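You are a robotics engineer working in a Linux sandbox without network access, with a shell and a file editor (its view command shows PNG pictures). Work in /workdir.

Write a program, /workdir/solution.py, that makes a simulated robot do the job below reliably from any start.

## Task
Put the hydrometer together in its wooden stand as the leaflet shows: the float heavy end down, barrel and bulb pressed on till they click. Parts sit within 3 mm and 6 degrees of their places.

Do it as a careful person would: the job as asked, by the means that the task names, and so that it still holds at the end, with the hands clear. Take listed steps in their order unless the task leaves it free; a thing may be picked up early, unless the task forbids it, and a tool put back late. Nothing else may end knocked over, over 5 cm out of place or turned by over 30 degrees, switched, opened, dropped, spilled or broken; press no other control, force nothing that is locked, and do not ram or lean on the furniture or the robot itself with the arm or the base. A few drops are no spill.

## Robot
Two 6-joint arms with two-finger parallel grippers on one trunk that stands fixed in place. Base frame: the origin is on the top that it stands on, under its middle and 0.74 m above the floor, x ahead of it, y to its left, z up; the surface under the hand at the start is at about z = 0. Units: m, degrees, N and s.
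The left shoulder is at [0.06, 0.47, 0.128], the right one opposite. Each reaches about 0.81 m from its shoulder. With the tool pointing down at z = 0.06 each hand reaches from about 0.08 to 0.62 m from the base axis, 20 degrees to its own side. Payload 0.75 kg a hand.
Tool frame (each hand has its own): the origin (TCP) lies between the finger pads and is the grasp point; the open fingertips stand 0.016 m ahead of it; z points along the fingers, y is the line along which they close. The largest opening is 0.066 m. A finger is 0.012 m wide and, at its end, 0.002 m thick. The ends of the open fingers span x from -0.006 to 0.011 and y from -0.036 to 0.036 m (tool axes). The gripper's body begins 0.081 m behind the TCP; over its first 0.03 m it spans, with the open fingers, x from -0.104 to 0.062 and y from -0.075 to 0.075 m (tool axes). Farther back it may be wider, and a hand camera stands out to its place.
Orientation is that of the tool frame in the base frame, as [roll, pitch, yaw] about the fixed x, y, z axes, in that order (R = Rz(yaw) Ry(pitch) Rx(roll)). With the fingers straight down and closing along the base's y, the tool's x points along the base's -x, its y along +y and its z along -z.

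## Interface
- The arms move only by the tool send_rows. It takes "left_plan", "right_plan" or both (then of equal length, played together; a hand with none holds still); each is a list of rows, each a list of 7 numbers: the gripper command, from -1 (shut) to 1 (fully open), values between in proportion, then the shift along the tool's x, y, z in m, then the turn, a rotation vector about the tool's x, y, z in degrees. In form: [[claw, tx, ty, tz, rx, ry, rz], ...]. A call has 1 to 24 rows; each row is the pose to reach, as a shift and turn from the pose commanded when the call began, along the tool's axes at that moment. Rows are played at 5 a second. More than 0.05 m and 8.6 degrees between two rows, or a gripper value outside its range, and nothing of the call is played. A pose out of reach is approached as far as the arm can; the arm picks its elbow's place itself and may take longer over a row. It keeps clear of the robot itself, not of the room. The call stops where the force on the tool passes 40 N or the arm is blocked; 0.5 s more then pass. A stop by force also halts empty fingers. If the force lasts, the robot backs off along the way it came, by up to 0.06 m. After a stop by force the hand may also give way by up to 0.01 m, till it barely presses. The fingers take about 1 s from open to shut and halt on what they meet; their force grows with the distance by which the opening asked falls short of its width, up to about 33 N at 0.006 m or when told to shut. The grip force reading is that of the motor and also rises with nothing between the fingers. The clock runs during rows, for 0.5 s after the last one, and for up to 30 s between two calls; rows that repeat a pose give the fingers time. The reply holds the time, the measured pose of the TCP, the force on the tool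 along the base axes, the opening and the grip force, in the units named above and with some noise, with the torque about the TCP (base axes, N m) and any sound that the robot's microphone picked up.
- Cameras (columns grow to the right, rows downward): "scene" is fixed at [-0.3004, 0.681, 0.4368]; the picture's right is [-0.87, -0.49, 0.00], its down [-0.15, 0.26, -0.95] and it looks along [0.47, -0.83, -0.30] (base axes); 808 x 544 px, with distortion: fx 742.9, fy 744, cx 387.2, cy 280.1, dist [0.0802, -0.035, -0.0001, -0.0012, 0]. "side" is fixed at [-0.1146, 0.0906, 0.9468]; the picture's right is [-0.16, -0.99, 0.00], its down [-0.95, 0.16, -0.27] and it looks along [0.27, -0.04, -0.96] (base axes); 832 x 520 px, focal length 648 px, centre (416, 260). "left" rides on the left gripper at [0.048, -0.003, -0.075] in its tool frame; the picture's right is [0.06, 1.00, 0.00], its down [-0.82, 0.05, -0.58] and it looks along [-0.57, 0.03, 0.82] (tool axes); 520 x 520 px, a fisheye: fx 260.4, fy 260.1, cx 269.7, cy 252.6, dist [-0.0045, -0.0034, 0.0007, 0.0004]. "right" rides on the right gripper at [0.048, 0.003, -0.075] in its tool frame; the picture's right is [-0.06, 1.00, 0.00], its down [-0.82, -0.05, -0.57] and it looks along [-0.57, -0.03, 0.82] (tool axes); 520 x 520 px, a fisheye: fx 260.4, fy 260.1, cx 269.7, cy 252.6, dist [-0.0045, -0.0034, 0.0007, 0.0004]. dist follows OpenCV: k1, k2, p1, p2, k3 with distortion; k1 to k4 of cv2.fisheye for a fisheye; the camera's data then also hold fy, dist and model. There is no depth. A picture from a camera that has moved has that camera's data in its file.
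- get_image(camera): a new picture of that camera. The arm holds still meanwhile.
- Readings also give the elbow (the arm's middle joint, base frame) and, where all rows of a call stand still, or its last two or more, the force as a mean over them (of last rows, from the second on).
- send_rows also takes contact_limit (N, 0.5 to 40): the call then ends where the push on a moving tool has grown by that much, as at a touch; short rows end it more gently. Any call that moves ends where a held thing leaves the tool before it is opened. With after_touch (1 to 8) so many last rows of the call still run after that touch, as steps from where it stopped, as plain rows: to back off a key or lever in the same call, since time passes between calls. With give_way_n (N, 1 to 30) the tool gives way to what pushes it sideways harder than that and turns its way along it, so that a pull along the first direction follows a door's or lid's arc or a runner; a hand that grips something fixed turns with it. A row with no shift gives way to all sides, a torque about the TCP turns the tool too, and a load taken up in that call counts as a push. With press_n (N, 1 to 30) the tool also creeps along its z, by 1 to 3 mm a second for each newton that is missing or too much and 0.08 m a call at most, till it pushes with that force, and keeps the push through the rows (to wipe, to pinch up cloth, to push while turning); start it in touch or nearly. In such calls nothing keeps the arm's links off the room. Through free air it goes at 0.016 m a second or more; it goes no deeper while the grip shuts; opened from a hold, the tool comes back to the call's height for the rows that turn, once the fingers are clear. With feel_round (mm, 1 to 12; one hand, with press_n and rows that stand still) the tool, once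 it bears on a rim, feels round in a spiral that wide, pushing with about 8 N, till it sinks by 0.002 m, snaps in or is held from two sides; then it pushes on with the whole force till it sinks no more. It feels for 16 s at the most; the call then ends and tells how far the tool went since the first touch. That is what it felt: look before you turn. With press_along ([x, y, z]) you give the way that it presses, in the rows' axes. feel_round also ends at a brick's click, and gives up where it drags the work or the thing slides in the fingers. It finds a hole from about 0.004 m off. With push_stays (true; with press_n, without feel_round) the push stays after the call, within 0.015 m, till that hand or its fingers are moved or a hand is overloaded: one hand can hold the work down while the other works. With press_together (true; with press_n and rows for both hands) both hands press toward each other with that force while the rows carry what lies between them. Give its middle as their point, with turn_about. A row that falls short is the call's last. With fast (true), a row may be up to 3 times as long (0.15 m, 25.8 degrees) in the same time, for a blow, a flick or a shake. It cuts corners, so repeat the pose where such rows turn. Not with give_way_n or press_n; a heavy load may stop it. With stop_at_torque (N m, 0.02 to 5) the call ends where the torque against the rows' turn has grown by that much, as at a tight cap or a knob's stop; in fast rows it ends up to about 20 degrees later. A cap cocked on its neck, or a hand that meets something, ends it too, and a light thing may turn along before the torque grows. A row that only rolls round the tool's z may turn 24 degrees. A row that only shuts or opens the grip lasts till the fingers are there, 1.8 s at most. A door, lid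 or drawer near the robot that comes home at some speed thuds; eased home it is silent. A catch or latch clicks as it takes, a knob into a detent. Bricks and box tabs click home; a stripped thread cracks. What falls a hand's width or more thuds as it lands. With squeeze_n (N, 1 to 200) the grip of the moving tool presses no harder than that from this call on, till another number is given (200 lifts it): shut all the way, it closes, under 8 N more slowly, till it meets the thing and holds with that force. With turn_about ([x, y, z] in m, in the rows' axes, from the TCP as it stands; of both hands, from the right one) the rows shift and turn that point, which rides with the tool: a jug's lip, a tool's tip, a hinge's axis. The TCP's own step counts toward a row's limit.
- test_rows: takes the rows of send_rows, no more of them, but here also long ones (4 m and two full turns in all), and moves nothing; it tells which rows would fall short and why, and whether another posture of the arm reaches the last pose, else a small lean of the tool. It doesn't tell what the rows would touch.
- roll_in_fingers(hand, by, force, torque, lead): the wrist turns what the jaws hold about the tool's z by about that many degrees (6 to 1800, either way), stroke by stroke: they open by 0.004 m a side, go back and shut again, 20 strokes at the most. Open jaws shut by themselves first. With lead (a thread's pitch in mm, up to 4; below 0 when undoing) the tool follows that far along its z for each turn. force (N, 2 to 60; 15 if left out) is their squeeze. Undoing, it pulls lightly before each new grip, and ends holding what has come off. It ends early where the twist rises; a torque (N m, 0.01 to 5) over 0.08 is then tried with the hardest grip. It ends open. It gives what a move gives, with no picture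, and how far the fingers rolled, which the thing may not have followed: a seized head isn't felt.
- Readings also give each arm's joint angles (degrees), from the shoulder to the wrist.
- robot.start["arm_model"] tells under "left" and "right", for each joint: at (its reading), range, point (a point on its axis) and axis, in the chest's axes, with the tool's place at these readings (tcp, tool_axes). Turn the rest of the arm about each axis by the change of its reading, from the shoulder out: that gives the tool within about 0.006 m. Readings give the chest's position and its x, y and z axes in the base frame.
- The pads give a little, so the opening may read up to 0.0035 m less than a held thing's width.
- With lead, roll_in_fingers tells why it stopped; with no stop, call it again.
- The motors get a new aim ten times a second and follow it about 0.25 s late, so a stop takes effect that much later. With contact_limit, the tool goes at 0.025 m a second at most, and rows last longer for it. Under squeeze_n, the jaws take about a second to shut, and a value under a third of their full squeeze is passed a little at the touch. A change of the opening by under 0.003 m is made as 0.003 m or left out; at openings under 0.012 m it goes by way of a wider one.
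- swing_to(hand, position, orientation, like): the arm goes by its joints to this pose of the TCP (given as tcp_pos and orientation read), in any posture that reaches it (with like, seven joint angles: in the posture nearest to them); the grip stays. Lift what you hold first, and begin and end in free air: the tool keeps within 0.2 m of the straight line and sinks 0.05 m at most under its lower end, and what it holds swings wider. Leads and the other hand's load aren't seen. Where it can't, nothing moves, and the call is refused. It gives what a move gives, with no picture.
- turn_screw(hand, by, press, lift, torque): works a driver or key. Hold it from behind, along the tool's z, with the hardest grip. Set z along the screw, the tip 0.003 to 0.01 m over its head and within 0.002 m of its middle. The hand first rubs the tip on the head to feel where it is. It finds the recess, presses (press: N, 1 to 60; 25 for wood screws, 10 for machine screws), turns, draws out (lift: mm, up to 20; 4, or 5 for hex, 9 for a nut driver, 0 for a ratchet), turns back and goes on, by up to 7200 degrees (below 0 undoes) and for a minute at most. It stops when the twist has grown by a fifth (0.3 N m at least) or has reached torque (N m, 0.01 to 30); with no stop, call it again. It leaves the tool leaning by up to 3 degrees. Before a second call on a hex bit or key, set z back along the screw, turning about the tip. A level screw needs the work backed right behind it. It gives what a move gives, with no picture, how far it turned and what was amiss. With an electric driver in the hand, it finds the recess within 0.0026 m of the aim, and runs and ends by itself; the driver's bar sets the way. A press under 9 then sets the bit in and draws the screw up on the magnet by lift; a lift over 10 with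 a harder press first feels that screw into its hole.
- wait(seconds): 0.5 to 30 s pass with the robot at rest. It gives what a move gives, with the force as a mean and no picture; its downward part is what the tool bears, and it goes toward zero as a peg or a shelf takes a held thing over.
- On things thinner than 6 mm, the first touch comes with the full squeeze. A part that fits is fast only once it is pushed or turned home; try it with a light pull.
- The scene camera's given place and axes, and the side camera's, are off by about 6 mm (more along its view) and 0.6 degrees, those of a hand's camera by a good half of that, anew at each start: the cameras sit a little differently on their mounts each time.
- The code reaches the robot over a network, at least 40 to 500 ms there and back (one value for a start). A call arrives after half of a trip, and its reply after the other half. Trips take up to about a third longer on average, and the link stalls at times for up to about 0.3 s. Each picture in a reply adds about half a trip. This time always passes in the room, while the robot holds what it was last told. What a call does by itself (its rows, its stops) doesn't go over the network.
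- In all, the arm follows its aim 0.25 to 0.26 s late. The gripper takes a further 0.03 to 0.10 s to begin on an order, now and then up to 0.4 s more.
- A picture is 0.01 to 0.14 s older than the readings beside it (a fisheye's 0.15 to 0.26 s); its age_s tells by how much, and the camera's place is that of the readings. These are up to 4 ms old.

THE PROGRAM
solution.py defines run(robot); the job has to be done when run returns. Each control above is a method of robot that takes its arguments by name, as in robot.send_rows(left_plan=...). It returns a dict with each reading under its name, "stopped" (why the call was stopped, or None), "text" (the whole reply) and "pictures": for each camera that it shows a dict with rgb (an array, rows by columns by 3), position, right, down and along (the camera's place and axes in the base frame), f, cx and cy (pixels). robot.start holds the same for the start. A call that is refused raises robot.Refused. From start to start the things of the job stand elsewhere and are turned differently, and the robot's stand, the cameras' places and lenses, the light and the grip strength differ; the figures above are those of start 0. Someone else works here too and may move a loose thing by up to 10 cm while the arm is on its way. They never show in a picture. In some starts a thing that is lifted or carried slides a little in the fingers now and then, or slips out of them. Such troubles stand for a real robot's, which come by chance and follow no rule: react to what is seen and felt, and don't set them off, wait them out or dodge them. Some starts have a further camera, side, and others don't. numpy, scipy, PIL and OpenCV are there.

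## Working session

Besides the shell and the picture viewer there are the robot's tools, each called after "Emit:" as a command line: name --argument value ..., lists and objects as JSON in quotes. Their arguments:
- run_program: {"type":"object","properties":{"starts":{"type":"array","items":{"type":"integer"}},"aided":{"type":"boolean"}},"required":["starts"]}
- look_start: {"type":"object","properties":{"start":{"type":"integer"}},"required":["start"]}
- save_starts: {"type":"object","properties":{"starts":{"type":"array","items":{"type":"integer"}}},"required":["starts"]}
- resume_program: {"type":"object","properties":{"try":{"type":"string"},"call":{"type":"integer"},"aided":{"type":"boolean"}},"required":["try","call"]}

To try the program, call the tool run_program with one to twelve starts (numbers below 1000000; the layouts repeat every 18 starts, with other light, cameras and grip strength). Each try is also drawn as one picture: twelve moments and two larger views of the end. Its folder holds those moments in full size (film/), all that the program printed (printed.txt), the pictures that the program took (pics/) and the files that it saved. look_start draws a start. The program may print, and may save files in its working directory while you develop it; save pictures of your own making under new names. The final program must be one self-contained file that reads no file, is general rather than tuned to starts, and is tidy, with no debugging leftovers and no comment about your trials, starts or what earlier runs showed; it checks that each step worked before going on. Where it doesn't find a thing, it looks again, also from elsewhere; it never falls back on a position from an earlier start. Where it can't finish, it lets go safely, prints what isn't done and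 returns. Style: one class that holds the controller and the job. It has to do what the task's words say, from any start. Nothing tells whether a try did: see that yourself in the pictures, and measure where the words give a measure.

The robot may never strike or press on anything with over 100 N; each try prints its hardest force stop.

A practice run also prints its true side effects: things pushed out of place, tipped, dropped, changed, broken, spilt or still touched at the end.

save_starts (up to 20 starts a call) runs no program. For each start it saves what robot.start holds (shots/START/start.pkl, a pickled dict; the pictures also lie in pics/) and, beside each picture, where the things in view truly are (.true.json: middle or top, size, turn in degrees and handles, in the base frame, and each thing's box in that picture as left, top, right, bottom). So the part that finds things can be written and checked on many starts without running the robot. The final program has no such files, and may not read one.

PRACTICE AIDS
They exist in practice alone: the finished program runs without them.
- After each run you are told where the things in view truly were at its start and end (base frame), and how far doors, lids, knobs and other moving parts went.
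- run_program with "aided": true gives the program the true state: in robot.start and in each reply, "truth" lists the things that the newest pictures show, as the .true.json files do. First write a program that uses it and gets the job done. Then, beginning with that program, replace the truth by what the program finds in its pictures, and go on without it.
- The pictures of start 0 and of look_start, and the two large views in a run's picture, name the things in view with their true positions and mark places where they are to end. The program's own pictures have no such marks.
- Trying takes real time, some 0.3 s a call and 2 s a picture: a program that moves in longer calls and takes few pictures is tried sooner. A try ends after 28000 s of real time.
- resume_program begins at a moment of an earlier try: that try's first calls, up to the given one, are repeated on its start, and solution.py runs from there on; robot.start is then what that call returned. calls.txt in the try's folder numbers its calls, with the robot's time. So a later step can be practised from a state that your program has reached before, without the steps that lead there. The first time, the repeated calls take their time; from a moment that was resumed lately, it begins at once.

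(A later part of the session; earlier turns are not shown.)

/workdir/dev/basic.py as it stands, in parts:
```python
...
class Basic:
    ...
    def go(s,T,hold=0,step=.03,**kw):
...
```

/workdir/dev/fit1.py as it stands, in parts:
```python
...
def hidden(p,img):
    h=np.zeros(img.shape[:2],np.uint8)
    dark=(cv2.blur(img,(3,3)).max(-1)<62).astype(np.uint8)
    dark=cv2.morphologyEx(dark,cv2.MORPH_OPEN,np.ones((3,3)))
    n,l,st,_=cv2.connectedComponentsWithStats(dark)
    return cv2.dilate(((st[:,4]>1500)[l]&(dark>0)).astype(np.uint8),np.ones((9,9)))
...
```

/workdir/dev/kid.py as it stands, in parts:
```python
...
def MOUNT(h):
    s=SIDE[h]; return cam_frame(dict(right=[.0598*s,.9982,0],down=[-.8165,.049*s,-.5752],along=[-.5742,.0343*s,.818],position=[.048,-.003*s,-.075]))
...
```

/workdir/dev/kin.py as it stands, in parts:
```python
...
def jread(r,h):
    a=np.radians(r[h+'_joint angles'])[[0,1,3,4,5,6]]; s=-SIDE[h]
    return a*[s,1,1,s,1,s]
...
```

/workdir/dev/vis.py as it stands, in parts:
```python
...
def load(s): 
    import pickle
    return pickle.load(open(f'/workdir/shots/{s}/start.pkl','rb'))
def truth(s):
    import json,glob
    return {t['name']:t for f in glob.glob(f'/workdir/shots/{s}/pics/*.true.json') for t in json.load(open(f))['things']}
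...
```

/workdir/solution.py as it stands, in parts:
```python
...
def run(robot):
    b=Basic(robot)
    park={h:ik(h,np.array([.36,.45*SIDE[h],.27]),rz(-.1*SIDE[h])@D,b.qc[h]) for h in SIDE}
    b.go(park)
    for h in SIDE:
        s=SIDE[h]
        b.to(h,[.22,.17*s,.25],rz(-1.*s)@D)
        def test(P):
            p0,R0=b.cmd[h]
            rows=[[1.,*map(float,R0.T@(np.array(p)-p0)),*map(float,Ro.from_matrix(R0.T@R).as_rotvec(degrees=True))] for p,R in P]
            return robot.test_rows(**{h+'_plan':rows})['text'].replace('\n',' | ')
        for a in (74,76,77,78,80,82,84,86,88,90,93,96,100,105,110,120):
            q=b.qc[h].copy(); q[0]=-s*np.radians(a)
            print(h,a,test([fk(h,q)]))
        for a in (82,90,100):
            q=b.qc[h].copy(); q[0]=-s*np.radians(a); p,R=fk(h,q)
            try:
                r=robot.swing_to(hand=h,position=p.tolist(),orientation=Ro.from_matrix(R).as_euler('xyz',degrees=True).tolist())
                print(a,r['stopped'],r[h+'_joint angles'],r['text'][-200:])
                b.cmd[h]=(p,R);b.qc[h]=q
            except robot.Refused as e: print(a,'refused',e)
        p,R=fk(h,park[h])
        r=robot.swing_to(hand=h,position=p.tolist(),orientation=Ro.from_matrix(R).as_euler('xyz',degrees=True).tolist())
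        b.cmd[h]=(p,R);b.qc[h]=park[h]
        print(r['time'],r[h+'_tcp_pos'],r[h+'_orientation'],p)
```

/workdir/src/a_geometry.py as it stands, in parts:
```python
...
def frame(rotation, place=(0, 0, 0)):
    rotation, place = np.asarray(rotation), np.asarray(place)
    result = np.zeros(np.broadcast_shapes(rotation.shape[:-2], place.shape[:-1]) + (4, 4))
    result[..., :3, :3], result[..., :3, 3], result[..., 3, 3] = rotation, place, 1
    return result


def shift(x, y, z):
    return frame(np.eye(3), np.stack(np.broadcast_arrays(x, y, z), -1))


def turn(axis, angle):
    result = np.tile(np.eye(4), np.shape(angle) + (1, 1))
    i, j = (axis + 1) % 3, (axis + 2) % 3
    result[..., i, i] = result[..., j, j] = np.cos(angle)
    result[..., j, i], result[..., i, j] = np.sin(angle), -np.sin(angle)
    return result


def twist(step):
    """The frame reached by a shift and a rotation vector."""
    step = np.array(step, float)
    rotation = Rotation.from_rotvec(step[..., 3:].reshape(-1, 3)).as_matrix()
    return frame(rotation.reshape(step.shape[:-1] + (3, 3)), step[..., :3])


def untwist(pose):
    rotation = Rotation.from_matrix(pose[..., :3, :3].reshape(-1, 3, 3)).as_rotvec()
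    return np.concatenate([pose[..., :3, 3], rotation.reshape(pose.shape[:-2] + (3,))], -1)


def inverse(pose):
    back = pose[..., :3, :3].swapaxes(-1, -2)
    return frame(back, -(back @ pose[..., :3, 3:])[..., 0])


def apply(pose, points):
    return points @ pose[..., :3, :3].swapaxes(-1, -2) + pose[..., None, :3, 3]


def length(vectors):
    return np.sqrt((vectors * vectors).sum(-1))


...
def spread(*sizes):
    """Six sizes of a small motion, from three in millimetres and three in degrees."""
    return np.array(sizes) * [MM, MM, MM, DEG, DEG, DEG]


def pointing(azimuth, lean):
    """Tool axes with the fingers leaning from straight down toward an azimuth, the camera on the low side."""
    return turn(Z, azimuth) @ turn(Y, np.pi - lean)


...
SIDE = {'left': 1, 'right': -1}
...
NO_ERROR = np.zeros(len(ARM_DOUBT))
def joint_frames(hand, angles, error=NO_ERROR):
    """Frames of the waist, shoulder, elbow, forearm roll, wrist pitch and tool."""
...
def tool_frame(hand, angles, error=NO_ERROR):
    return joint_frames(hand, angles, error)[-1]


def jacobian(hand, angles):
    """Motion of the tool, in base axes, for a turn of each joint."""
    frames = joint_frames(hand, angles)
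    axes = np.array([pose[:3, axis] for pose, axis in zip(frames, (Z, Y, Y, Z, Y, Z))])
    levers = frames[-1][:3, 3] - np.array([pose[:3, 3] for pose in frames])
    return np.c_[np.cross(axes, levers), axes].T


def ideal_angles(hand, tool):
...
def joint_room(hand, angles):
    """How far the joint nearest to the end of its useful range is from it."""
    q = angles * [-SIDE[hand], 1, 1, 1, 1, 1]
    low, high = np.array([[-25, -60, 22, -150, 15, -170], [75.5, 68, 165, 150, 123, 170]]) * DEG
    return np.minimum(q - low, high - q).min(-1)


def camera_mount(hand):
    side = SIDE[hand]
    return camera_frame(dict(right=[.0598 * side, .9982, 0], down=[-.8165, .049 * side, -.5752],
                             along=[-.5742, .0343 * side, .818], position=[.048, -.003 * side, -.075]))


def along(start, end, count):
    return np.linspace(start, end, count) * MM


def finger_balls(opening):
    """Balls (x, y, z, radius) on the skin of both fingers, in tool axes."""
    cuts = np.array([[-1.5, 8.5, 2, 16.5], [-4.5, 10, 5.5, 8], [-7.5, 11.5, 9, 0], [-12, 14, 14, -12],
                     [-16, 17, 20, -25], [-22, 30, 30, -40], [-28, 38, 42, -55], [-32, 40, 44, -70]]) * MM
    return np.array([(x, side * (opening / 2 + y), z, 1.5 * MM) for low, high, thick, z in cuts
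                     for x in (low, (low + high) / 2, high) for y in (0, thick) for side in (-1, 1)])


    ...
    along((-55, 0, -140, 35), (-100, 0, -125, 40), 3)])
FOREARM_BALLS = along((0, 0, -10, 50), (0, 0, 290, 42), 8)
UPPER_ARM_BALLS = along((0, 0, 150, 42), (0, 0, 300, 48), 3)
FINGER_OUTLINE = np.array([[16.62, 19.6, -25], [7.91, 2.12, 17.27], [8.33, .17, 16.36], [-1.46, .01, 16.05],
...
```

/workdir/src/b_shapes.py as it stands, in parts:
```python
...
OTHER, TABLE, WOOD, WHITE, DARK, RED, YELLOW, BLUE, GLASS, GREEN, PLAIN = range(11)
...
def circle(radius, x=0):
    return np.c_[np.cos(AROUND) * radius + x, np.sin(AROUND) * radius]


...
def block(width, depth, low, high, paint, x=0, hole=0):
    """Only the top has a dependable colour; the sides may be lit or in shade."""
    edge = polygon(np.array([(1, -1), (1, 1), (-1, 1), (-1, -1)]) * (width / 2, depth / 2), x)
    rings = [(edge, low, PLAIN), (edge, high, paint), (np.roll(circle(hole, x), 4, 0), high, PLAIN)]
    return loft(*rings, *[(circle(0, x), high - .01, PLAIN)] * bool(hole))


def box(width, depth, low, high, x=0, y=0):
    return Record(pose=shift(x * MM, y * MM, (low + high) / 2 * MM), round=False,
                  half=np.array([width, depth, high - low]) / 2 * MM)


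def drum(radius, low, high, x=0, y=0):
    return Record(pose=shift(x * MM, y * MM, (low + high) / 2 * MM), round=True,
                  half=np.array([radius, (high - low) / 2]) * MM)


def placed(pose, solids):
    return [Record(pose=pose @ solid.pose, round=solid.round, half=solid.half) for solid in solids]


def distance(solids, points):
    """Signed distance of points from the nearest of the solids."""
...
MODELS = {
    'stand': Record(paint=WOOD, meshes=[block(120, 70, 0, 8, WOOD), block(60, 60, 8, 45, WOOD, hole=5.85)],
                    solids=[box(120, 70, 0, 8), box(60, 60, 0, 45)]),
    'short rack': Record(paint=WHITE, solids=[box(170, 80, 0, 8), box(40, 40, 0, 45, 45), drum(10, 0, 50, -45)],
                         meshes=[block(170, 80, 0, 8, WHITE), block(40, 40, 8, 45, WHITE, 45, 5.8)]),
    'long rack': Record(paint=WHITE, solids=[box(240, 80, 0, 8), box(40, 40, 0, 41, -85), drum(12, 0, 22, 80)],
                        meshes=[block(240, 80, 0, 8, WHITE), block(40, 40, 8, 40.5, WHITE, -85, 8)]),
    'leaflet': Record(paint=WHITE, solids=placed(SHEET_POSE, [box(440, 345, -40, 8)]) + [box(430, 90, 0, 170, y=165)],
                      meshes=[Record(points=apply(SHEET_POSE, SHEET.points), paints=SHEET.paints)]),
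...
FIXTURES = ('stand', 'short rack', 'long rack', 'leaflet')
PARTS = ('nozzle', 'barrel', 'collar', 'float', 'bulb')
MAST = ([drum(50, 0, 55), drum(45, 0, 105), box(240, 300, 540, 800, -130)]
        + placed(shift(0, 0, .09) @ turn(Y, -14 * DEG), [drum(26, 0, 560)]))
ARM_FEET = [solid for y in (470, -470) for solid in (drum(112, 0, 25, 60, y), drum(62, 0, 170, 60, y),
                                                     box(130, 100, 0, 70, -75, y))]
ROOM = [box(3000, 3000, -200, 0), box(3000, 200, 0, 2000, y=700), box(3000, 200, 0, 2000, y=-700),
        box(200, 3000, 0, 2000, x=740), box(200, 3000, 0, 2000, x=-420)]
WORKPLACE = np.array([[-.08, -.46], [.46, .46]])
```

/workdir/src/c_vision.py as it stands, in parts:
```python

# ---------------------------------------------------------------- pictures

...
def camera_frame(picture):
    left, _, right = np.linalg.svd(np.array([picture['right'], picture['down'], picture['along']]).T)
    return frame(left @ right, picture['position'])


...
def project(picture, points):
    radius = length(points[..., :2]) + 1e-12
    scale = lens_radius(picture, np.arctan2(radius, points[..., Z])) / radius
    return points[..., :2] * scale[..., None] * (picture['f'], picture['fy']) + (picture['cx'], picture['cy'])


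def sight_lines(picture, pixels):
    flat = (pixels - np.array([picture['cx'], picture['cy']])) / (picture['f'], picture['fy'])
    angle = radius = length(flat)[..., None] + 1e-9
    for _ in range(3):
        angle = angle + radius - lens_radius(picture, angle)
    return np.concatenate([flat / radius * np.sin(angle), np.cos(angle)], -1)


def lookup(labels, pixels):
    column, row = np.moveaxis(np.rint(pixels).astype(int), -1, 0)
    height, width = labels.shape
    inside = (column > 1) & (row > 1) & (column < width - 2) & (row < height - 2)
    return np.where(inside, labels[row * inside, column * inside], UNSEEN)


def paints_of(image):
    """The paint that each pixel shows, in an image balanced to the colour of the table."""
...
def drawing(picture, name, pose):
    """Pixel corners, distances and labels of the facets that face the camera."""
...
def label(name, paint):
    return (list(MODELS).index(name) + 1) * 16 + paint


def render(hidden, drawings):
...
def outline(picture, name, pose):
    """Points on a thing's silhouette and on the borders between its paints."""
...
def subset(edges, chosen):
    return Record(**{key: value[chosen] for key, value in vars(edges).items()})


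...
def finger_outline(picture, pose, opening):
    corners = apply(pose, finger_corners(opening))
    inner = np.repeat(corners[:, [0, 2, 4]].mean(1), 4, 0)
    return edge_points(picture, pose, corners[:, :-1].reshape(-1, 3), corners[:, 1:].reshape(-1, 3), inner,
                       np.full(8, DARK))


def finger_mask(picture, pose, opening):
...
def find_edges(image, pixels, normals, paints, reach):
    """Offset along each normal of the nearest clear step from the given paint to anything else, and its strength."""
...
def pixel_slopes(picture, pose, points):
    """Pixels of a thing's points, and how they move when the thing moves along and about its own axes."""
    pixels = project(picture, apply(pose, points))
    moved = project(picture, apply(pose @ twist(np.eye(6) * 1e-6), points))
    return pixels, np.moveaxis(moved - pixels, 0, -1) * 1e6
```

```bash
cd /workdir/src; python - <<'E'
s=open('b_shapes.py').read()
a=s.index("    'short rack': Record"); b=s.index("    'leaflet'")
s=s[:a]+"""    'short rack': Record(paint=WHITE, meshes=[block(170, 80, 0, 8, WHITE)],
                         solids=[box(170, 80, 0, 8), box(40, 40, 0, 46, 45), box(40, 40, 0, 46, -45)]),
    'long rack': Record(paint=WHITE, meshes=[block(240, 80, 0, 8, WHITE)],
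                        solids=[box(240, 80, 0, 8), box(40, 40, 0, 41, 85), box(40, 40, 0, 41, -85)]),
"""+s[b:]
open('b_shapes.py','w').write(s)
E
cat > d_class.py <<'E'


# ---------------------------------------------------------------- controller and job

class Trouble(Exception):
    """A step did not go as planned."""


class Assembler:
    def __init__(self, robot):
        self.robot = robot
        self.random = np.random.default_rng(0)
        self.slots, size = {}, 0
        for name in (*SIDE, *MODELS):
            self.slots[name] = slice(size, size + (len(ARM_DOUBT) if name in SIDE else 6))
            size = self.slots[name].stop
        self.doubt = np.diag(np.r_[ARM_DOUBT, ARM_DOUBT, np.zeros(6 * len(MODELS))] ** 2)
        self.things = {}
        self.heard = ''
        self.arms = {hand: Record(angles=None, error=NO_ERROR.copy(), sag=np.zeros(6), claw=1.) for hand in SIDE}
        self.read(robot.start)
        for hand, arm in self.arms.items():
            arm.aim = arm.angles.copy()
            arm.stated_mount = inverse(tool_frame(hand, arm.angles)) @ camera_frame(robot.start['pictures'][hand])

    # ------------------------------------------------------------ what is known

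    def read(self, reply):
        self.heard += reply['text']
        for hand, arm in self.arms.items():
            sign = -SIDE[hand]
            angles = np.radians(reply[hand + '_joint angles'])[[0, 1, 3, 4, 5, 6]] * [sign, 1, 1, sign, 1, sign]
            axes = Rotation.from_euler('xyz', reply[hand + '_orientation'], degrees=True).as_matrix()
            self.note_posture(hand, angles, frame(axes, reply[hand + '_tcp_pos']))
            arm.opening, arm.force = reply[hand + '_width'], np.array(reply[hand + '_contact_force'])

    def note_posture(self, hand, angles, tool):
        """Sharpens the coarse joint readings by the tool's pose, and lets the joints' play drift with the motion."""
        arm, nominal = self.arms[hand], tool_frame(hand, angles)
        scale = spread(.1, .1, .1, .04, .04, .04)
        slopes = jacobian(hand, angles) / scale[:, None]
        miss = (untwist(inverse(nominal) @ tool).reshape(2, 3) @ nominal[:3, :3].T).ravel() / scale
        angles = angles + np.linalg.solve(slopes.T @ slopes + np.eye(6) / (.06 * DEG) ** 2, slopes.T @ miss)
        if arm.angles is not None:
            kept = np.exp(-np.abs(angles - arm.angles).max() / (15 * DEG))
            play = np.arange(len(self.doubt))[self.slots[hand]][PLAY]
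            arm.error[PLAY] *= kept
            self.doubt[play] *= kept
            self.doubt[:, play] *= kept
            self.doubt[play, play] += (1 - kept ** 2) * ARM_DOUBT[PLAY] ** 2
        arm.angles = angles

    def pose(self, name, step=None):
        """Best guess of a tool's or thing's frame in the base frame, optionally after steps of the filter's state."""
        own = np.zeros(len(self.doubt))[self.slots[name]] if step is None else step[..., self.slots[name]]
        if name in SIDE:
            return tool_frame(name, self.arms[name].angles, self.arms[name].error + own)
        thing = self.things[name]
        return (self.pose(thing.carrier, step) if thing.carrier else np.eye(4)) @ thing.pose @ twist(own)

    def camera(self, hand, step=None):
        error = self.arms[hand].error + (0 if step is None else step[..., self.slots[hand]])
        return self.pose(hand, step) @ camera_mount(hand) @ twist(error[..., MOUNT])

    def expected(self, hand, name):
        """Where a camera should see a thing, how that depends on the filter's state, and its covariance."""
        steps = np.r_[[np.zeros(len(self.doubt))], np.eye(len(self.doubt)) * 1e-6]
        poses = inverse(self.camera(hand, steps)) @ self.pose(name, steps)
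        slopes = untwist(inverse(poses[0]) @ poses[1:]).T * 1e6
        return Record(pose=poses[0], slopes=slopes, doubt=slopes @ self.doubt @ slopes.T)

    def assume(self, name, pose, doubt, carrier=None):
        """Starts afresh with a thing at a pose, give or take some motion, both in its carrier's axes."""
        self.things[name] = Record(pose=pose, carrier=carrier)
        self.doubt[self.slots[name]] = self.doubt[:, self.slots[name]] = 0
        self.loosen(name, doubt)

    def loosen(self, name, doubt):
        root = np.kron(np.eye(2), self.things[name].pose[:3, :3].T) * doubt
        root[5] *= name in (*FIXTURES, 'collar')
        self.doubt[self.slots[name], self.slots[name]] += root @ root.T

    def absorb(self, guess, fit):
        floor = np.eye(6) + fit.sureness @ np.diag(spread(.15, .15, .15, .1, .1, .1) ** 2)
        sureness, pull = np.linalg.solve(floor, fit.sureness), np.linalg.solve(floor, fit.pull)
        gain = self.doubt @ guess.slopes.T @ np.linalg.inv(np.eye(6) + sureness @ guess.doubt)
        step = gain @ pull
        self.doubt -= gain @ sureness @ guess.slopes @ self.doubt
        self.doubt = (self.doubt + self.doubt.T) / 2
        for hand, arm in self.arms.items():
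            arm.error += step[self.slots[hand]]
        for name, thing in self.things.items():
            thing.pose = thing.pose @ twist(step[self.slots[name]])

    def held(self, hand):
        return next((name for name, thing in self.things.items() if thing.carrier == hand), None)

    # ------------------------------------------------------------ seeing

    def take_view(self, hand):
        arm = self.arms[hand]
        picture = self.robot.get_image(camera=hand)['pictures'][hand]
        self.note_posture(hand, arm.angles, camera_frame(picture) @ inverse(arm.stated_mount))
        rgb = picture['rgb'].astype(np.float32)
        rays = sight_lines(picture, np.dstack(np.meshgrid(*map(np.arange, rgb.shape[1::-1])))[::4, ::4])
        camera = self.camera(hand)
        ground = self.hit(camera, rays, 0)
        colours = cv2.blur(rgb, (5, 5))[::4, ::4][self.in_workplace(ground) & (rays[..., Z] > .6)]
        colours = colours[colours.min(1) > 30]
        greenness = colours[:, 1] ** 2 / (colours[:, 0] * colours[:, 2])
        if len(colours) > 200:
            arm.table = np.median(colours[greenness > .9 * np.percentile(greenness, 90)], 0)
        view = Record(hand=hand, picture=picture, image=(rgb * (TABLE_COLOUR / arm.table)).astype(np.float32))
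        if not self.held(hand) and arm.opening > .03:
            self.fit_fingers(view)
        rim = cv2.resize(rays[..., Z], rgb.shape[1::-1]) < np.cos(60 * DEG)
        view.hidden = rim | finger_mask(picture, self.expected(hand, hand).pose, arm.opening)
        view.paints = np.where(view.hidden, np.uint8(UNSEEN), paints_of(view.image))
        return view

    @staticmethod
    def hit(camera, rays, height):
        """Where sight lines meet a level plane."""
        rays = rays @ camera[:3, :3].T
        return camera[:3, 3] + rays * ((height - camera[Z, 3]) / np.minimum(rays[..., Z], -1e-3))[..., None]

    @staticmethod
    def in_workplace(points):
        return ((points[..., :2] > WORKPLACE[0]) & (points[..., :2] < WORKPLACE[1])).all(-1)

    def fit_fingers(self, view):
        guess, opening = self.expected(view.hand, view.hand), self.arms[view.hand].opening
        reaches = (24, 16, 10, 5, 3, 2) if guess.doubt[X, X] > (1.5 * MM) ** 2 else (3, 2)
        fit = self.fit(view, guess, guess.pose, lambda pose: finger_outline(view.picture, pose, opening), reaches)
        if fit.support > .6:
            self.absorb(guess, fit)

    def others(self, view, name):
        back = inverse(self.camera(view.hand))
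        return [drawing(view.picture, other, back @ self.pose(other)) for other in self.things if other != name]

    @staticmethod
    def visible_edges(view, name, pose, others):
        edges = outline(view.picture, name, pose)
        labels = render(view.hidden, others + [drawing(view.picture, name, pose)])
        inside, outside = (lookup(labels, edges.pixels + edges.normals * gap) for gap in (-1.4, 2))
        edges.shown = (inside == label(name, edges.paints)) & (outside != UNSEEN) & (outside % 16 != edges.paints)
        edges.deep = lookup(labels, edges.pixels - edges.normals * 5.5) == inside
        return edges

    @staticmethod
    def fit(view, guess, pose, edges_at, reaches=(4, 3, 2, 1.5)):
        """Pulls an outline onto the picture's edges, held back by the guess."""
        result = Record(pose=pose, support=0, amount=0, strain=0)
        for index, reach in enumerate(reaches):
            if index % 2 == 0:
                edges = edges_at(result.pose)
            if edges.weights.sum() < 4:
                return Record(pose=pose, support=0, amount=0, strain=0)
            pixels, slopes = pixel_slopes(view.picture, result.pose, edges.points)
            offsets, strengths = find_edges(view.image, pixels, edges.normals, edges.paints, reach)
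            rows = np.einsum('nk,nkj->nj', edges.normals, slopes)
            step = untwist(inverse(guess.pose) @ result.pose)
            targets = offsets + rows @ step
            for width in (1, .5, .35):
                misses = targets - rows @ step
                weights = edges.weights * np.clip((strengths - 3) / 10, 0, 1) / (1 + (misses / width / reach) ** 2) ** 2
                result.sureness, result.pull = rows.T @ (rows * weights[:, None]), rows.T @ (weights * targets)
                force = np.linalg.solve(np.eye(6) + result.sureness @ guess.doubt, result.pull)
                step = guess.doubt @ force
            result.pose, result.strain, result.amount = guess.pose @ twist(step), step @ force, edges.weights.sum()
            result.support = edges.weights @ ((np.abs(targets - rows @ step) < 1) & (strengths > 5)) / result.amount
        return result

    def search(self, view, guess, edges, count=400):
        """The pose, among those that the guess allows, whose outline best parts the right paints from the rest."""
        edges = subset(edges, edges.shown & (edges.paints != GLASS))
        if edges.weights.sum() < 4:
            return guess.pose, 0
        edges = subset(edges, self.random.choice(len(edges.weights), 60, p=edges.weights / edges.weights.sum()))
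        gaps = np.where(edges.deep & (np.arange(60) % 2 == 0), 5, 1.8)[:, None] * edges.normals
        distances = length(apply(guess.pose, edges.points))[:, None]
        probes = np.concatenate([sight_lines(view.picture, edges.pixels + sign * gaps) * distances for sign in (-1, 1)])
        probes = apply(inverse(guess.pose), probes)
        sizes, axes = np.linalg.eigh(guess.doubt)
        best = np.zeros(6)
        for scale in (1.2, .4, .15):
            draws = best + self.random.normal(size=(count, 6)) * scale * (np.arange(count) > 0)[:, None]
            poses = guess.pose @ twist(draws @ (axes * np.sqrt(np.abs(sizes))).T)
            inside, outside = np.split(lookup(view.paints, project(view.picture, apply(poses, probes))), 2, 1)
            seen = (inside != UNSEEN) & (outside != UNSEEN)
            right = (inside == edges.paints).astype(int) - (outside == edges.paints)
            scores = (right * seen).sum(1) / np.maximum(seen.sum(1), 45)
            winner = np.argmax(scores - .004 * (draws ** 2).sum(1))
            best = draws[winner]
        return poses[winner], scores[winner]

    def match(self, view, name, others):
        """Fits a thing near where it is expected. None if too little of it should be in sight."""
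        guess = self.expected(view.hand, name)
        edges = self.visible_edges(view, name, guess.pose, others)
        if edges.weights @ edges.shown < max(8, .2 * edges.weights.sum()):
            return None

        def edges_at(pose):
            found = self.visible_edges(view, name, pose, others)
            return subset(found, found.shown)

        slopes = pixel_slopes(view.picture, guess.pose, edges.points[edges.shown])[1]
        sway = np.sqrt(np.einsum('nki,ij,nkj->n', slopes, guess.doubt, slopes).mean())
        fit = self.fit(view, guess, self.search(view, guess, edges)[0] if sway > 1.5 else guess.pose, edges_at)
        fit.guess, fit.share = guess, fit.amount / edges.weights.sum()
        return fit

    def track(self, view, name):
        """True if the thing is seen where it is expected, False if it is missed there, None if that is hidden."""
        fit = self.match(view, name, self.others(view, name))
        if fit is None:
            return None
        if fit.support > .55 and fit.strain < 40:
            self.absorb(fit.guess, fit)
            return True
        return False

    def look(self, hand):
        view = self.take_view(hand)
        view.seen = {name: self.track(view, name) for name in MODELS if name in self.things}
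        return view

    # ------------------------------------------------------------ planning

    def angles_for(self, hand, tool):
        """The joint readings at which the tool truly has these poses."""
        angles = ideal_angles(hand, tool)
        for _ in range(3):
            slip = inverse(tool_frame(hand, angles, self.arms[hand].error)) @ tool_frame(hand, angles)
            angles = ideal_angles(hand, tool @ slip)
        return angles

    def obstacles(self, hand, ignore=()):
        solids = ROOM + MAST + ARM_FEET
        for name, thing in self.things.items():
            if name not in ignore and thing.carrier != hand:
                solids += placed(self.pose(name), MODELS[name].solids)
        other, = set(SIDE) - {hand}
        frames = joint_frames(other, self.arms[other].angles)
        return solids + placed(frames[2], [drum(55, -50, 350)]) + placed(frames[5], [box(210, 170, -250, 20, -35)])

    def cargo_balls(self, name, grip):
        balls = []
        for solid in placed(grip, MODELS[name].solids):
            radius, half = solid.half
            size = min(radius, half)
            ring = np.r_[circle(radius - size)[::6], [(0, 0)]] if radius > size else np.zeros((1, 2))
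            spots = np.array([(*xy, z) for xy in ring for z in np.linspace(size - half, half - size, int(half / size) + 1)])
            balls += [(*spot, size) for spot in apply(solid.pose, spots)]
        return np.array(balls)

    def clearance(self, hand, angles, opening, solids, cargo=np.zeros((0, 4)), finger_solids=None):
        """Least gap between the arm and anything else. The fingers need less room than the rest."""
        _, shoulder, elbow, _, _, tool = joint_frames(hand, angles, self.arms[hand].error)
        links = ((tool, HAND_BALLS), (elbow, FOREARM_BALLS), (shoulder, UPPER_ARM_BALLS))
        centres = np.concatenate([apply(pose, balls[:, :3]) for pose, balls in links], -2)
        gaps = [distance(solids, centres) - np.concatenate([balls[:, 3] for _, balls in links]) - 4 * MM]
        tips = np.r_[finger_balls(opening), cargo]
        gaps.append(distance(solids if finger_solids is None else finger_solids, apply(tool, tips[:, :3])) - tips[:, 3])
        outer = np.r_[HAND_BALLS[HAND_BALLS[:, Z] > -.145], tips[::6]]
        for link, solid in ((shoulder, drum(40, 0, 320)), (elbow, drum(25, 0, 270))):
            gaps.append(distance([solid], apply(inverse(link) @ tool, outer[:, :3])) - outer[:, 3] + 10 * MM)
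        return np.concatenate(gaps, -1).min(-1)

    def room_at(self, hand, tools, *surroundings, **options):
        """Joint readings for tool poses, and the clearance there: minus infinity where the arm cannot go."""
        angles = self.angles_for(hand, tools)
        usable = joint_room(hand, angles) > 0
        gaps = np.full(usable.shape, -np.inf)
        if usable.any():
            gaps[usable] = self.clearance(hand, angles[usable], *surroundings, **options)
        return angles, gaps

    def spaced(self, hand, start, end, step=.03):
        """Postures from start (left out) to end, close enough together to be rows."""
        tools = tool_frame(hand, np.linspace(start, end, 13))
        moves = untwist(inverse(tools[:-1]) @ tools[1:])
        count = 12 * max(length(moves[:, :3]).max() / step, length(moves[:, 3:]).max() / (step * 240 * DEG))
        return np.linspace(start, end, int(count) + 2)[1:]

    def route(self, hand, goal):
        """Postures to pass through on the way to a goal, well clear of everything."""
        arm, solids, name = self.arms[hand], self.obstacles(hand), self.held(hand)
        cargo = self.cargo_balls(name, self.things[name].pose) if name else np.zeros((0, 4))
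        ends = np.array([arm.angles, goal])
        end_gaps = self.clearance(hand, ends, arm.opening, solids, cargo)
        end_tools = tool_frame(hand, ends, arm.error)

        def free(start, end):
            path = self.spaced(hand, start, end, .015)
            gone = length(tool_frame(hand, path, arm.error)[:, None, :3, 3] - end_tools[:, :3, 3])
            needed = np.minimum((end_gaps - 2 * MM + .15 * gone).min(1), 20 * MM)
            return (self.clearance(hand, path, arm.opening, solids, cargo) > needed).all()

        if free(*ends):
            return [goal]
        offsets = self.random.normal(size=(150, 1, 3)) * .04 + np.linspace(.02, .22, 150)[:, None, None] * (0, 0, 1)
        vias = self.angles_for(hand, shift(*np.moveaxis(offsets, -1, 0)) @ end_tools).reshape(-1, 6)
        blend = self.random.random((len(vias), 1))
        vias = np.r_[vias, vias * blend + self.random.permutation(vias) * (1 - blend)]
        vias = vias[joint_room(hand, vias) > 0]
        vias = vias[self.clearance(hand, vias, arm.opening, solids, cargo) > 22 * MM]
        costs = [length((vias - end) * (3, 3, 2, 1, 1, .4)) for end in ends]
        for via in vias[np.argsort(costs[0] + costs[1])[:25]]:
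            if free(ends[0], via) and free(via, goal):
                return [via, goal]
        exits = [[via for via in vias[np.argsort(cost)[:60:2]] if free(end, via)][::3] for end, cost in zip(ends, costs)]
        for first in exits[0]:
            for second in exits[1]:
                if free(first, second):
                    return [first, second, goal]
        raise Trouble('there is no free way for the %s arm' % hand)

    # ------------------------------------------------------------ moving

    def play(self, hand, aims, **options):
        """Sends joint aims as rows. False if the arm was stopped or fell short."""
        arm = self.arms[hand]
        for first in range(0, len(aims), 24):
            batch = aims[first:first + 24]
            moves = untwist(inverse(tool_frame(hand, arm.aim)) @ tool_frame(hand, batch))
            rows = np.c_[np.full(len(batch), arm.claw), moves[:, :3], moves[:, 3:] / DEG].tolist()
            reply = self.robot.send_rows(**{hand + '_plan': rows}, **options)
            self.read(reply)
            if reply['stopped'] or any('out of reach' in key for key in reply):
                arm.aim = arm.angles.copy()
                return False
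            arm.aim = batch[-1]
        return True

    def follow(self, hand, path, **options):
        """Leads each joint by its sag and friction so that it comes to rest on the path's end, and learns the sag."""
        arm = self.arms[hand]
        before, wanted = arm.angles, path[-1] - arm.angles
        lead = np.where(np.abs(wanted) > .04 * DEG, arm.sag + np.sign(wanted) * FRICTION, arm.aim - arm.angles - wanted)
        if not self.play(hand, np.r_[path, path[-1:]] + lead, **options):
            raise Trouble('the %s arm was held up' % hand)
        lag, moved = arm.aim - arm.angles, arm.angles - before
        arm.sag += .6 * (np.abs(moved) > .2 * DEG) * (lag - np.sign(moved) * FRICTION - arm.sag)
        arm.sag = np.clip(arm.sag, lag - FRICTION, lag + FRICTION)

    def travel(self, hand, goal):
        for via in self.route(hand, goal):
            self.follow(hand, self.spaced(hand, self.arms[hand].angles, via))

    def glide(self, hand, tool, step=.008, **options):
        """Moves the tool along a straight line."""
        start = self.pose(hand)
        move = untwist(inverse(start) @ tool)
        count = int(max(length(move[:3]) / step, length(move[3:]) / (3 * DEG))) + 1
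        path = self.angles_for(hand, start @ twist(np.linspace(0, 1, count + 1)[1:, None] * move))
        if joint_room(hand, path).min() < -.9 * DEG:
            raise Trouble('the %s arm cannot reach that far' % hand)
        self.follow(hand, path, **options)

    def swing(self, hand, angles):
        """A move by the joints, which also makes the robot's own aim known."""
        arm, tool, sign = self.arms[hand], tool_frame(hand, angles), -SIDE[hand]
        like = np.insert(angles * [sign, 1, 1, sign, 1, sign], 2, 0) / DEG
        orientation = Rotation.from_matrix(tool[:3, :3]).as_euler('xyz', degrees=True)
        self.read(self.robot.swing_to(hand=hand, position=tool[:3, 3].tolist(), orientation=orientation.tolist(),
                                      like=like.tolist()))
        arm.aim, arm.sag = angles, np.zeros(6)

    def set_opening(self, hand, opening, **options):
        arm = self.arms[hand]
        arm.claw = float(np.clip(2 * opening / OPENING - 1, -1, 1))
        self.play(hand, np.array([arm.aim] * 2), **options)

    @staticmethod
    def parking(hand):
        return ideal_angles(hand, shift(.33, .43 * SIDE[hand], .3) @ pointing(0, 0))

    def wake(self):
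        """Lifts both hands above the leaflet and takes them to their own sides."""
        for hand, arm in self.arms.items():
            tool = tool_frame(hand, arm.angles)
            self.glide(hand, shift(0, 0, max(.31 - tool[Z, 3], 0)) @ tool, .03)
        for hand, arm in self.arms.items():
            self.follow(hand, self.spaced(hand, arm.angles, self.parking(hand)))
            self.swing(hand, self.parking(hand))

    def view_spot(self, hands, spot, reach, lean, azimuth=None, shunned=()):
        """Takes a hand to where its camera has a spot in sight, and returns that hand."""
        grid = np.meshgrid(np.arange(0, 360, 15) * DEG, np.arange(-20, 70, 10) * DEG, reach * np.array([.8, 1, 1.3]))
        azimuths, leans, reaches = (values.ravel() for values in grid)
        tools = shift(*spot) @ pointing(azimuths, leans) @ shift(0, 0, -reaches)
        choices = []
        for hand in hands:
            angles, gaps = self.room_at(hand, tools, OPENING, self.obstacles(hand))
            costs = (np.abs(leans - lean) + 2 * np.abs(np.log(reaches / reach)) + np.where(gaps > 20 * MM, 0, np.inf)
                     + .05 * length(angles - self.arms[hand].angles))
            if azimuth is not None:
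                costs += 1 - np.cos(azimuths - azimuth)
            choices.append((costs.min(), hand, angles[costs.argmin()]))
        cost, hand, angles = min(choices, key=lambda choice: choice[0])
        if cost == np.inf:
            raise Trouble('no camera can be brought there')
        self.engage(hand)
        self.travel(hand, angles)
        return hand

    def engage(self, hand):
        other, = set(SIDE) - {hand}
        if length(self.arms[other].angles - self.parking(other)) > 10 * DEG:
            self.travel(other, self.parking(other))
E
cat > /workdir/dev/build.py <<'E'
"""build.py [tail.py ...]: concatenates src parts (+ dev tails) into solution.py and dev/core.py"""
import sys,glob
core=''.join(open(f).read() for f in sorted(glob.glob('/workdir/src/?_*.py')))
open('/workdir/dev/core.py','w').write(core)
open('/workdir/solution.py','w').write(core+''.join(open('/workdir/dev/'+f).read() for f in sys.argv[1:]))
E
cat > /workdir/dev/rec.py <<'E'


import pickle, time, traceback
np.set_printoptions(precision=2, suppress=True, linewidth=200)
TRUE = {'nozzle': 'rubber nozzle', 'collar': 'yellow collar', 'float': 'striped float', 'barrel': 'clear barrel', 'bulb': 'red rubber bulb',
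        'leaflet': 'leaflet', 'short rack': 'drying rack', 'long rack': 'long drying rack'}


class Recorder:
    def __init__(self, robot):
        self.robot, self.start, self.Refused, self.calls = robot, robot.start, robot.Refused, []
        self.truth = {t['name']: t for t in robot.start.get('truth') or []}
        self.time = 0

    def __getattr__(self, name):
        def call(**k):
            r = getattr(self.robot, name)(**k)
            self.calls.append((name, k, r))
            self.time = r.get('time', self.time)
            self.truth.update({t['name']: t for t in r.get('truth') or []})
            odd = [(a, b) for a, b in r.items() if not a.startswith(('left_', 'right_', 'chest', 'text', 'truth', 'pictures', 'stopped', 'time', 'taken'))]
            if r.get('stopped') or odd:
                print('  !! call', len(self.calls), 't', self.time, r.get('stopped'), odd)
            return r
        return call

    def save(self, **extra):
        pickle.dump(dict(start=self.start, calls=self.calls, **extra), open('rec.pkl', 'wb'))
E
cat > /workdir/dev/collect.py <<'E'


def run(robot):
    R = Recorder(robot); A = Assembler(R); views = []
    try:
        for n, t in TRUE.items():
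            if t not in R.truth: print('no', t); continue
            t = R.truth[t]; c = t['centre']; T = shift(c[0], c[1], max(0, t['foot_top_z'][0])) @ turn(Z, t['yaw'] * DEG)
            if n == 'leaflet': T = shift(c[0], c[1], 0) @ turn(Z, t['yaw'] * DEG) @ shift(0, -.0965, 0)
            if n == 'bulb': T = shift(*c) @ turn(Z, t['yaw'] * DEG) @ turn(Y, -78 * DEG) @ shift(0, 0, -.036)
            A.assume(n, T, spread(1, 1, 0, 0, 0, 1) if 'rack' in n else spread(10, 10, 0, 0, 0, 3) if n == 'leaflet' else spread(2, 2, 1, 1, 1, 20) if n != 'bulb' else spread(3, 3, 1, 3, 3, 20))
        s = (.18, .02) if abs(R.truth['drying rack']['centre'][0] - .203) < .002 else (.13, -.03)
        A.assume('stand', shift(*s, 0) @ turn(Z, -90 * DEG), spread(1, 1, 0, 0, 0, 1))
        A.wake()
        def look(h, tag):
            t0 = time.process_time(); v = A.take_view(h); res = {}
            for n in FIXTURES[:3]: res[n] = A.track(v, n)
            views.append(dict(tag=tag, hand=h, picture=v.picture, image=v.image, hidden=v.hidden, camera=A.camera(h), truth=dict(R.truth), angles=A.arms[h].angles))
            print(len(views) - 1, tag, h, R.time, res, A.arms[h].error[:6] / DEG, '%.1f' % (time.process_time() - t0))
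        for h in SIDE:
            sd = SIDE[h]
            for y, az in ((.1, 180), (0, -90 * sd), (.1, 0)):
                A.view_spot([h], (.17, y * sd, 0), .27, 0, az * DEG); look(h, 'far')
            for n in PARTS:
                T = A.pose(n)
                if T[Y, 3] * sd < -.05: continue
                for az, lean in ((180, 45), (-120 * sd, 30), (-60 * sd, 55), (120 * sd, 20)):
                    spot = apply(T, np.array([[0, 0, {'nozzle': .03, 'barrel': .09, 'collar': .007, 'float': .07, 'bulb': .036}[n]]]))[0]
                    try:
                        A.view_spot([h], spot, .07, lean * DEG, az * DEG); look(h, n)
                    except Trouble as e: print(n, e)
            A.view_spot([h], (*s, .05), .1, .5); base = A.pose(h)
            for k in range(5):
                goal = shift(*A.random.normal(size=3) * .006) @ base; out = []
                for i in range(5):
                    A.glide(h, goal); out.append(untwist(inverse(goal) @ A.pose(h))[:3] * 1000)
                print('settle', np.round(length(np.array(out)), 2), (A.arms[h].angles - A.angles_for(h, goal)) / DEG, A.arms[h].sag / DEG)
            R.get_image(camera='scene')
    except Exception: traceback.print_exc()
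    R.save(views=views)
E
cd /workdir
python dev/build.py rec.py collect.py; cd dev; cat > /tmp/t.py <<'E'
import sys; sys.path.insert(0,'/workdir/dev')
from core import *; import vis,pickle,kin
from plot import grid
P=pickle.load(open('/workdir/runs/008_start0/pics.pkl','rb'))
q=np.radians([-50,10,70,20,80,30]); print(np.abs(tool_frame('left',q)-vis.frame(*kin.fk('left',q)[::-1])).max(), ideal_angles('left',tool_frame('left',q))/DEG, np.abs(jacobian('left',q)-kin.jac('left',q)).max(), pointing(0,0))
ims=[]
for i in (36,78,37,79):
    p=P[i]; im=cv2.resize((255*(p['pic']['rgb'][:,:,::-1]/255.)**.6).astype(np.uint8),None,fx=1,fy=1); Ci=inverse(camera_frame(p['pic']))
    for h in SIDE:
        f=joint_frames(h,kin.jread(p['r'],h))
        for T,b in ((f[5],HAND_BALLS),(f[5],finger_balls(p['r'][h+'_width'])),(f[2],FOREARM_BALLS),(f[1],UPPER_ARM_BALLS)):
            c=apply(Ci@T,b[:,:3])
            for u,r in zip(vis.project(p['pic'],c),b[:,3]/c[:,2]*p['pic']['f']): cv2.circle(im,tuple(int(x) for x in u),int(r),(255,0,255) if h=='left' else (0,255,255))
    t=[t for t in p['truth'] if t['name']=='leaflet'][0]; c=t['centre']
    for s in MAST[:2]+MAST[3:]+ARM_FEET[::3]+ARM_FEET[1::3]:
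        for z in np.linspace(-1,1,2+int(s.half[1]/.03)):
            cv2.polylines(im,[vis.project(p['pic'],apply(Ci@s.pose,np.c_[circle(s.half[0]),np.full(36,z*s.half[1])])).astype(np.int32)],True,(0,255,0))
    T=shift(c[0], c[1], 0) @ turn(Z, t['yaw'] * DEG) @ shift(0, -.0965, 0)
    cv2.polylines(im,[vis.project(p['pic'],apply(Ci@T,MODELS['leaflet'].meshes[0].points[1])).astype(np.int32)],True,(255,0,0))
    ims.append(im)
cv2.imwrite('/workdir/v/a.png',grid(ims,2))
E
python /tmp/t.py
```

```text
0.0 [-50.  10.  70.  20.  80.  30.] 5.204170427930421e-18 [[-1.0000000e+00  0.0000000e+00  1.2246468e-16  0.0000000e+00]
 [ 0.0000000e+00  1.0000000e+00  0.0000000e+00  0.0000000e+00]
 [-1.2246468e-16  0.0000000e+00 -1.0000000e+00  0.0000000e+00]
 [ 0.0000000e+00  0.0000000e+00  0.0000000e+00  1.0000000e+00]]
```

View /workdir/v/a.png

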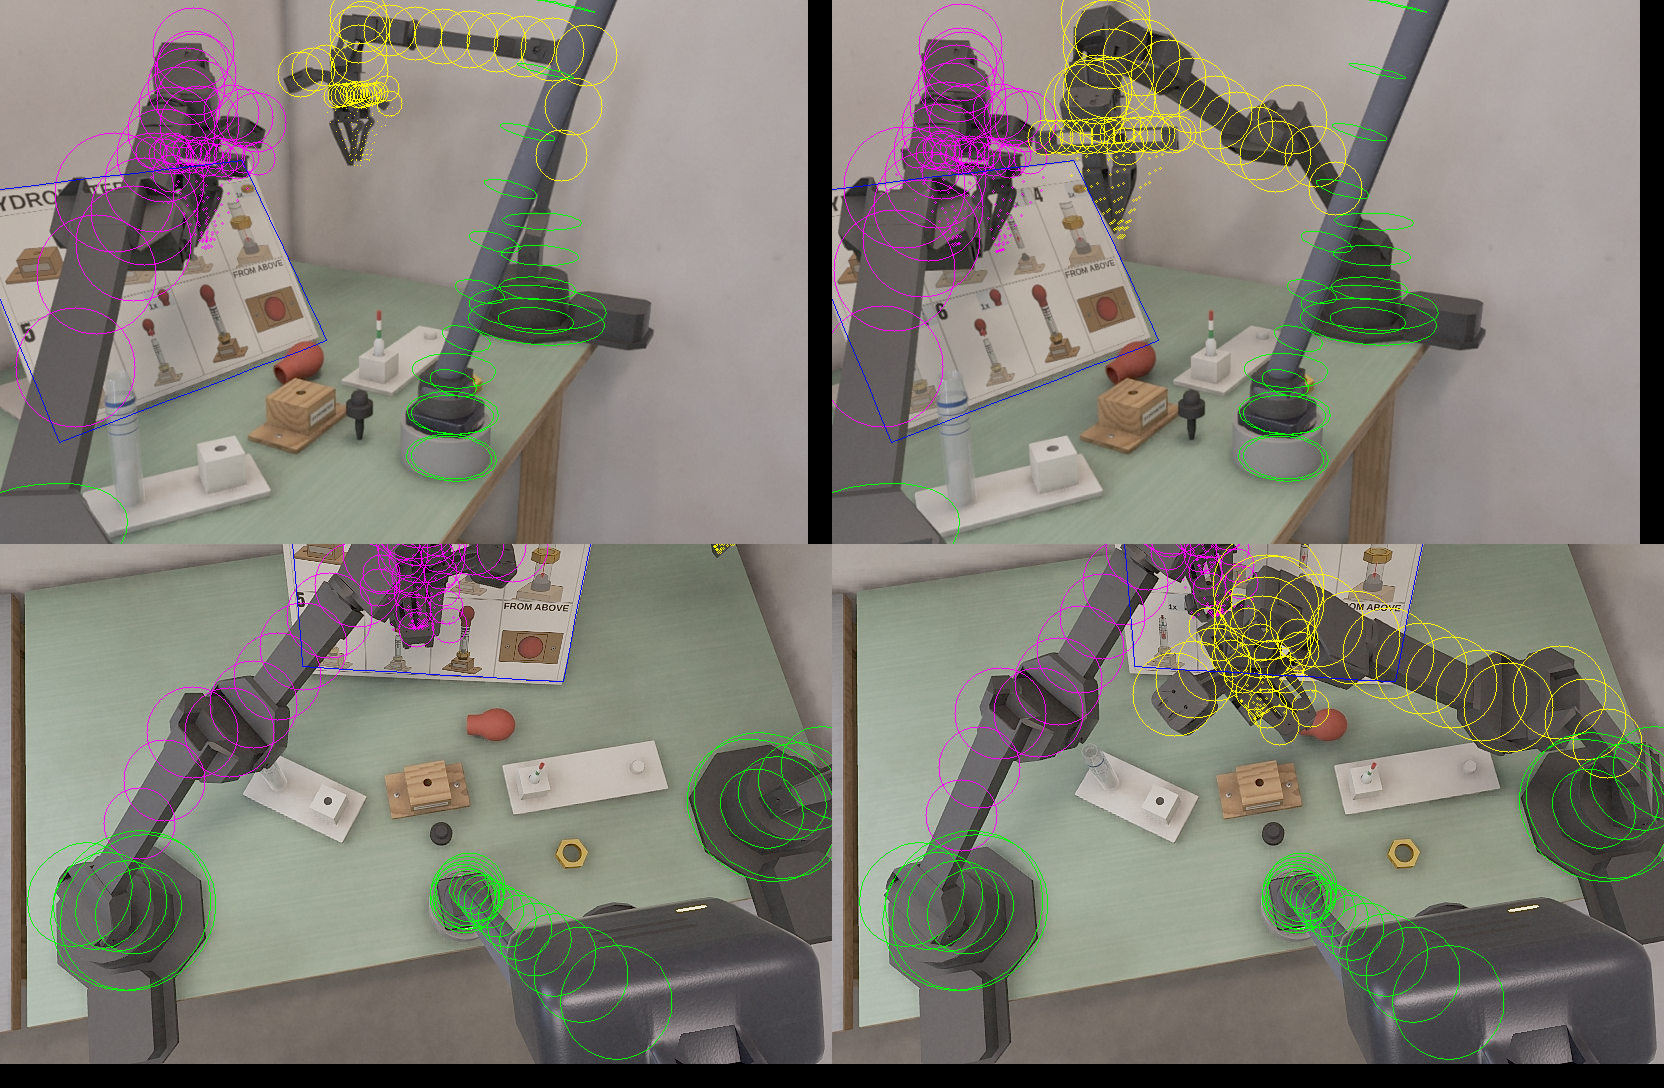

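```bash
cd /workdir; python - <<'E'
s=open('src/a_geometry.py').read()
s=s.replace("FOREARM_BALLS = along((0, 0, -10, 50), (0, 0, 290, 42), 8)","FOREARM_BALLS = np.r_[along((0, 0, 40, 45), (0, 0, 290, 38), 7), along((0, -35, -10, 45), (0, 35, -10, 45), 2)]")
s=s.replace("along((0, 0, 150, 42), (0, 0, 300, 48), 3)","along((0, 0, 150, 35), (0, 0, 300, 40), 3)")
open('src/a_geometry.py','w').write(s)
s=open('src/d_class.py').read()
s=s.replace("self.arms = {hand: Record(angles=None, error=NO_ERROR.copy(), sag=np.zeros(6), claw=1.) for hand in SIDE}","self.arms = {hand: Record(angles=None, error=NO_ERROR.copy(), sag=np.zeros(6), claw=1., table=TABLE_COLOUR)\n                     for hand in SIDE}")
open('src/d_class.py','w').write(s)
E
python dev/build.py rec.py collect.py
```

```text
(no output)
```

Emit:
run_program --starts '[0]' --aided true

```text
start 0: the program ran to its end; ended at 0 s after 0 calls; force stops 0; side effects: none; picture: runs/011_start0/film.png
truly, at the start (base frame, m): rubber nozzle middle [0.102, 0.014, 0.03], turned 128.0 degrees; yellow collar middle [0.048, -0.17, 0.007], turned 114.0 degrees; striped float middle [0.16, -0.135, 0.056], turned -90.0 degrees; clear barrel middle [0.229, 0.239, 0.076], turned -126.0 degrees; red rubber bulb middle [0.261, -0.094, 0.023], turned 74.0 degrees; leaflet middle [0.456, -0.037, 0.133], turned -103.0 degrees; drying rack middle [0.203, 0.203, 0.025], turned -126.0 degrees; long drying rack middle [0.16, -0.22, 0.02], turned -90.0 degrees
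truly, at the end (base frame, m): rubber nozzle middle [0.102, 0.014, 0.03], turned 128.0 degrees; yellow collar middle [0.048, -0.17, 0.007], turned 114.0 degrees; striped float middle [0.16, -0.135, 0.056], turned -90.0 degrees; clear barrel middle [0.229, 0.239, 0.076], turned -126.0 degrees; red rubber bulb middle [0.261, -0.094, 0.023], turned 74.0 degrees; leaflet middle [0.456, -0.037, 0.133], turned -103.0 degrees; drying rack middle [0.203, 0.203, 0.025], turned -126.0 degrees; long drying rack middle [0.16, -0.22, 0.02], turned -90.0 degrees
Traceback (most recent call last):
  File "solution.py", line 894, in run
    A.wake()
    ~~~~~~^^
  File "solution.py", line 824, in wake
    self.glide(hand, shift(0, 0, max(.31 - tool[Z, 3], 0)) @ tool, .03)
    ~~~~~~~~~~^^^^^^^^^^^^^^^^^^^^^^^^^^^^^^^^^^^^^^^^^^^^^^^^^^^^^^^^^
  File "solution.py", line 799, in glide
    raise Trouble('the %s arm cannot reach that far' % hand)
<run_path>.Trouble: the left arm cannot reach that far
```

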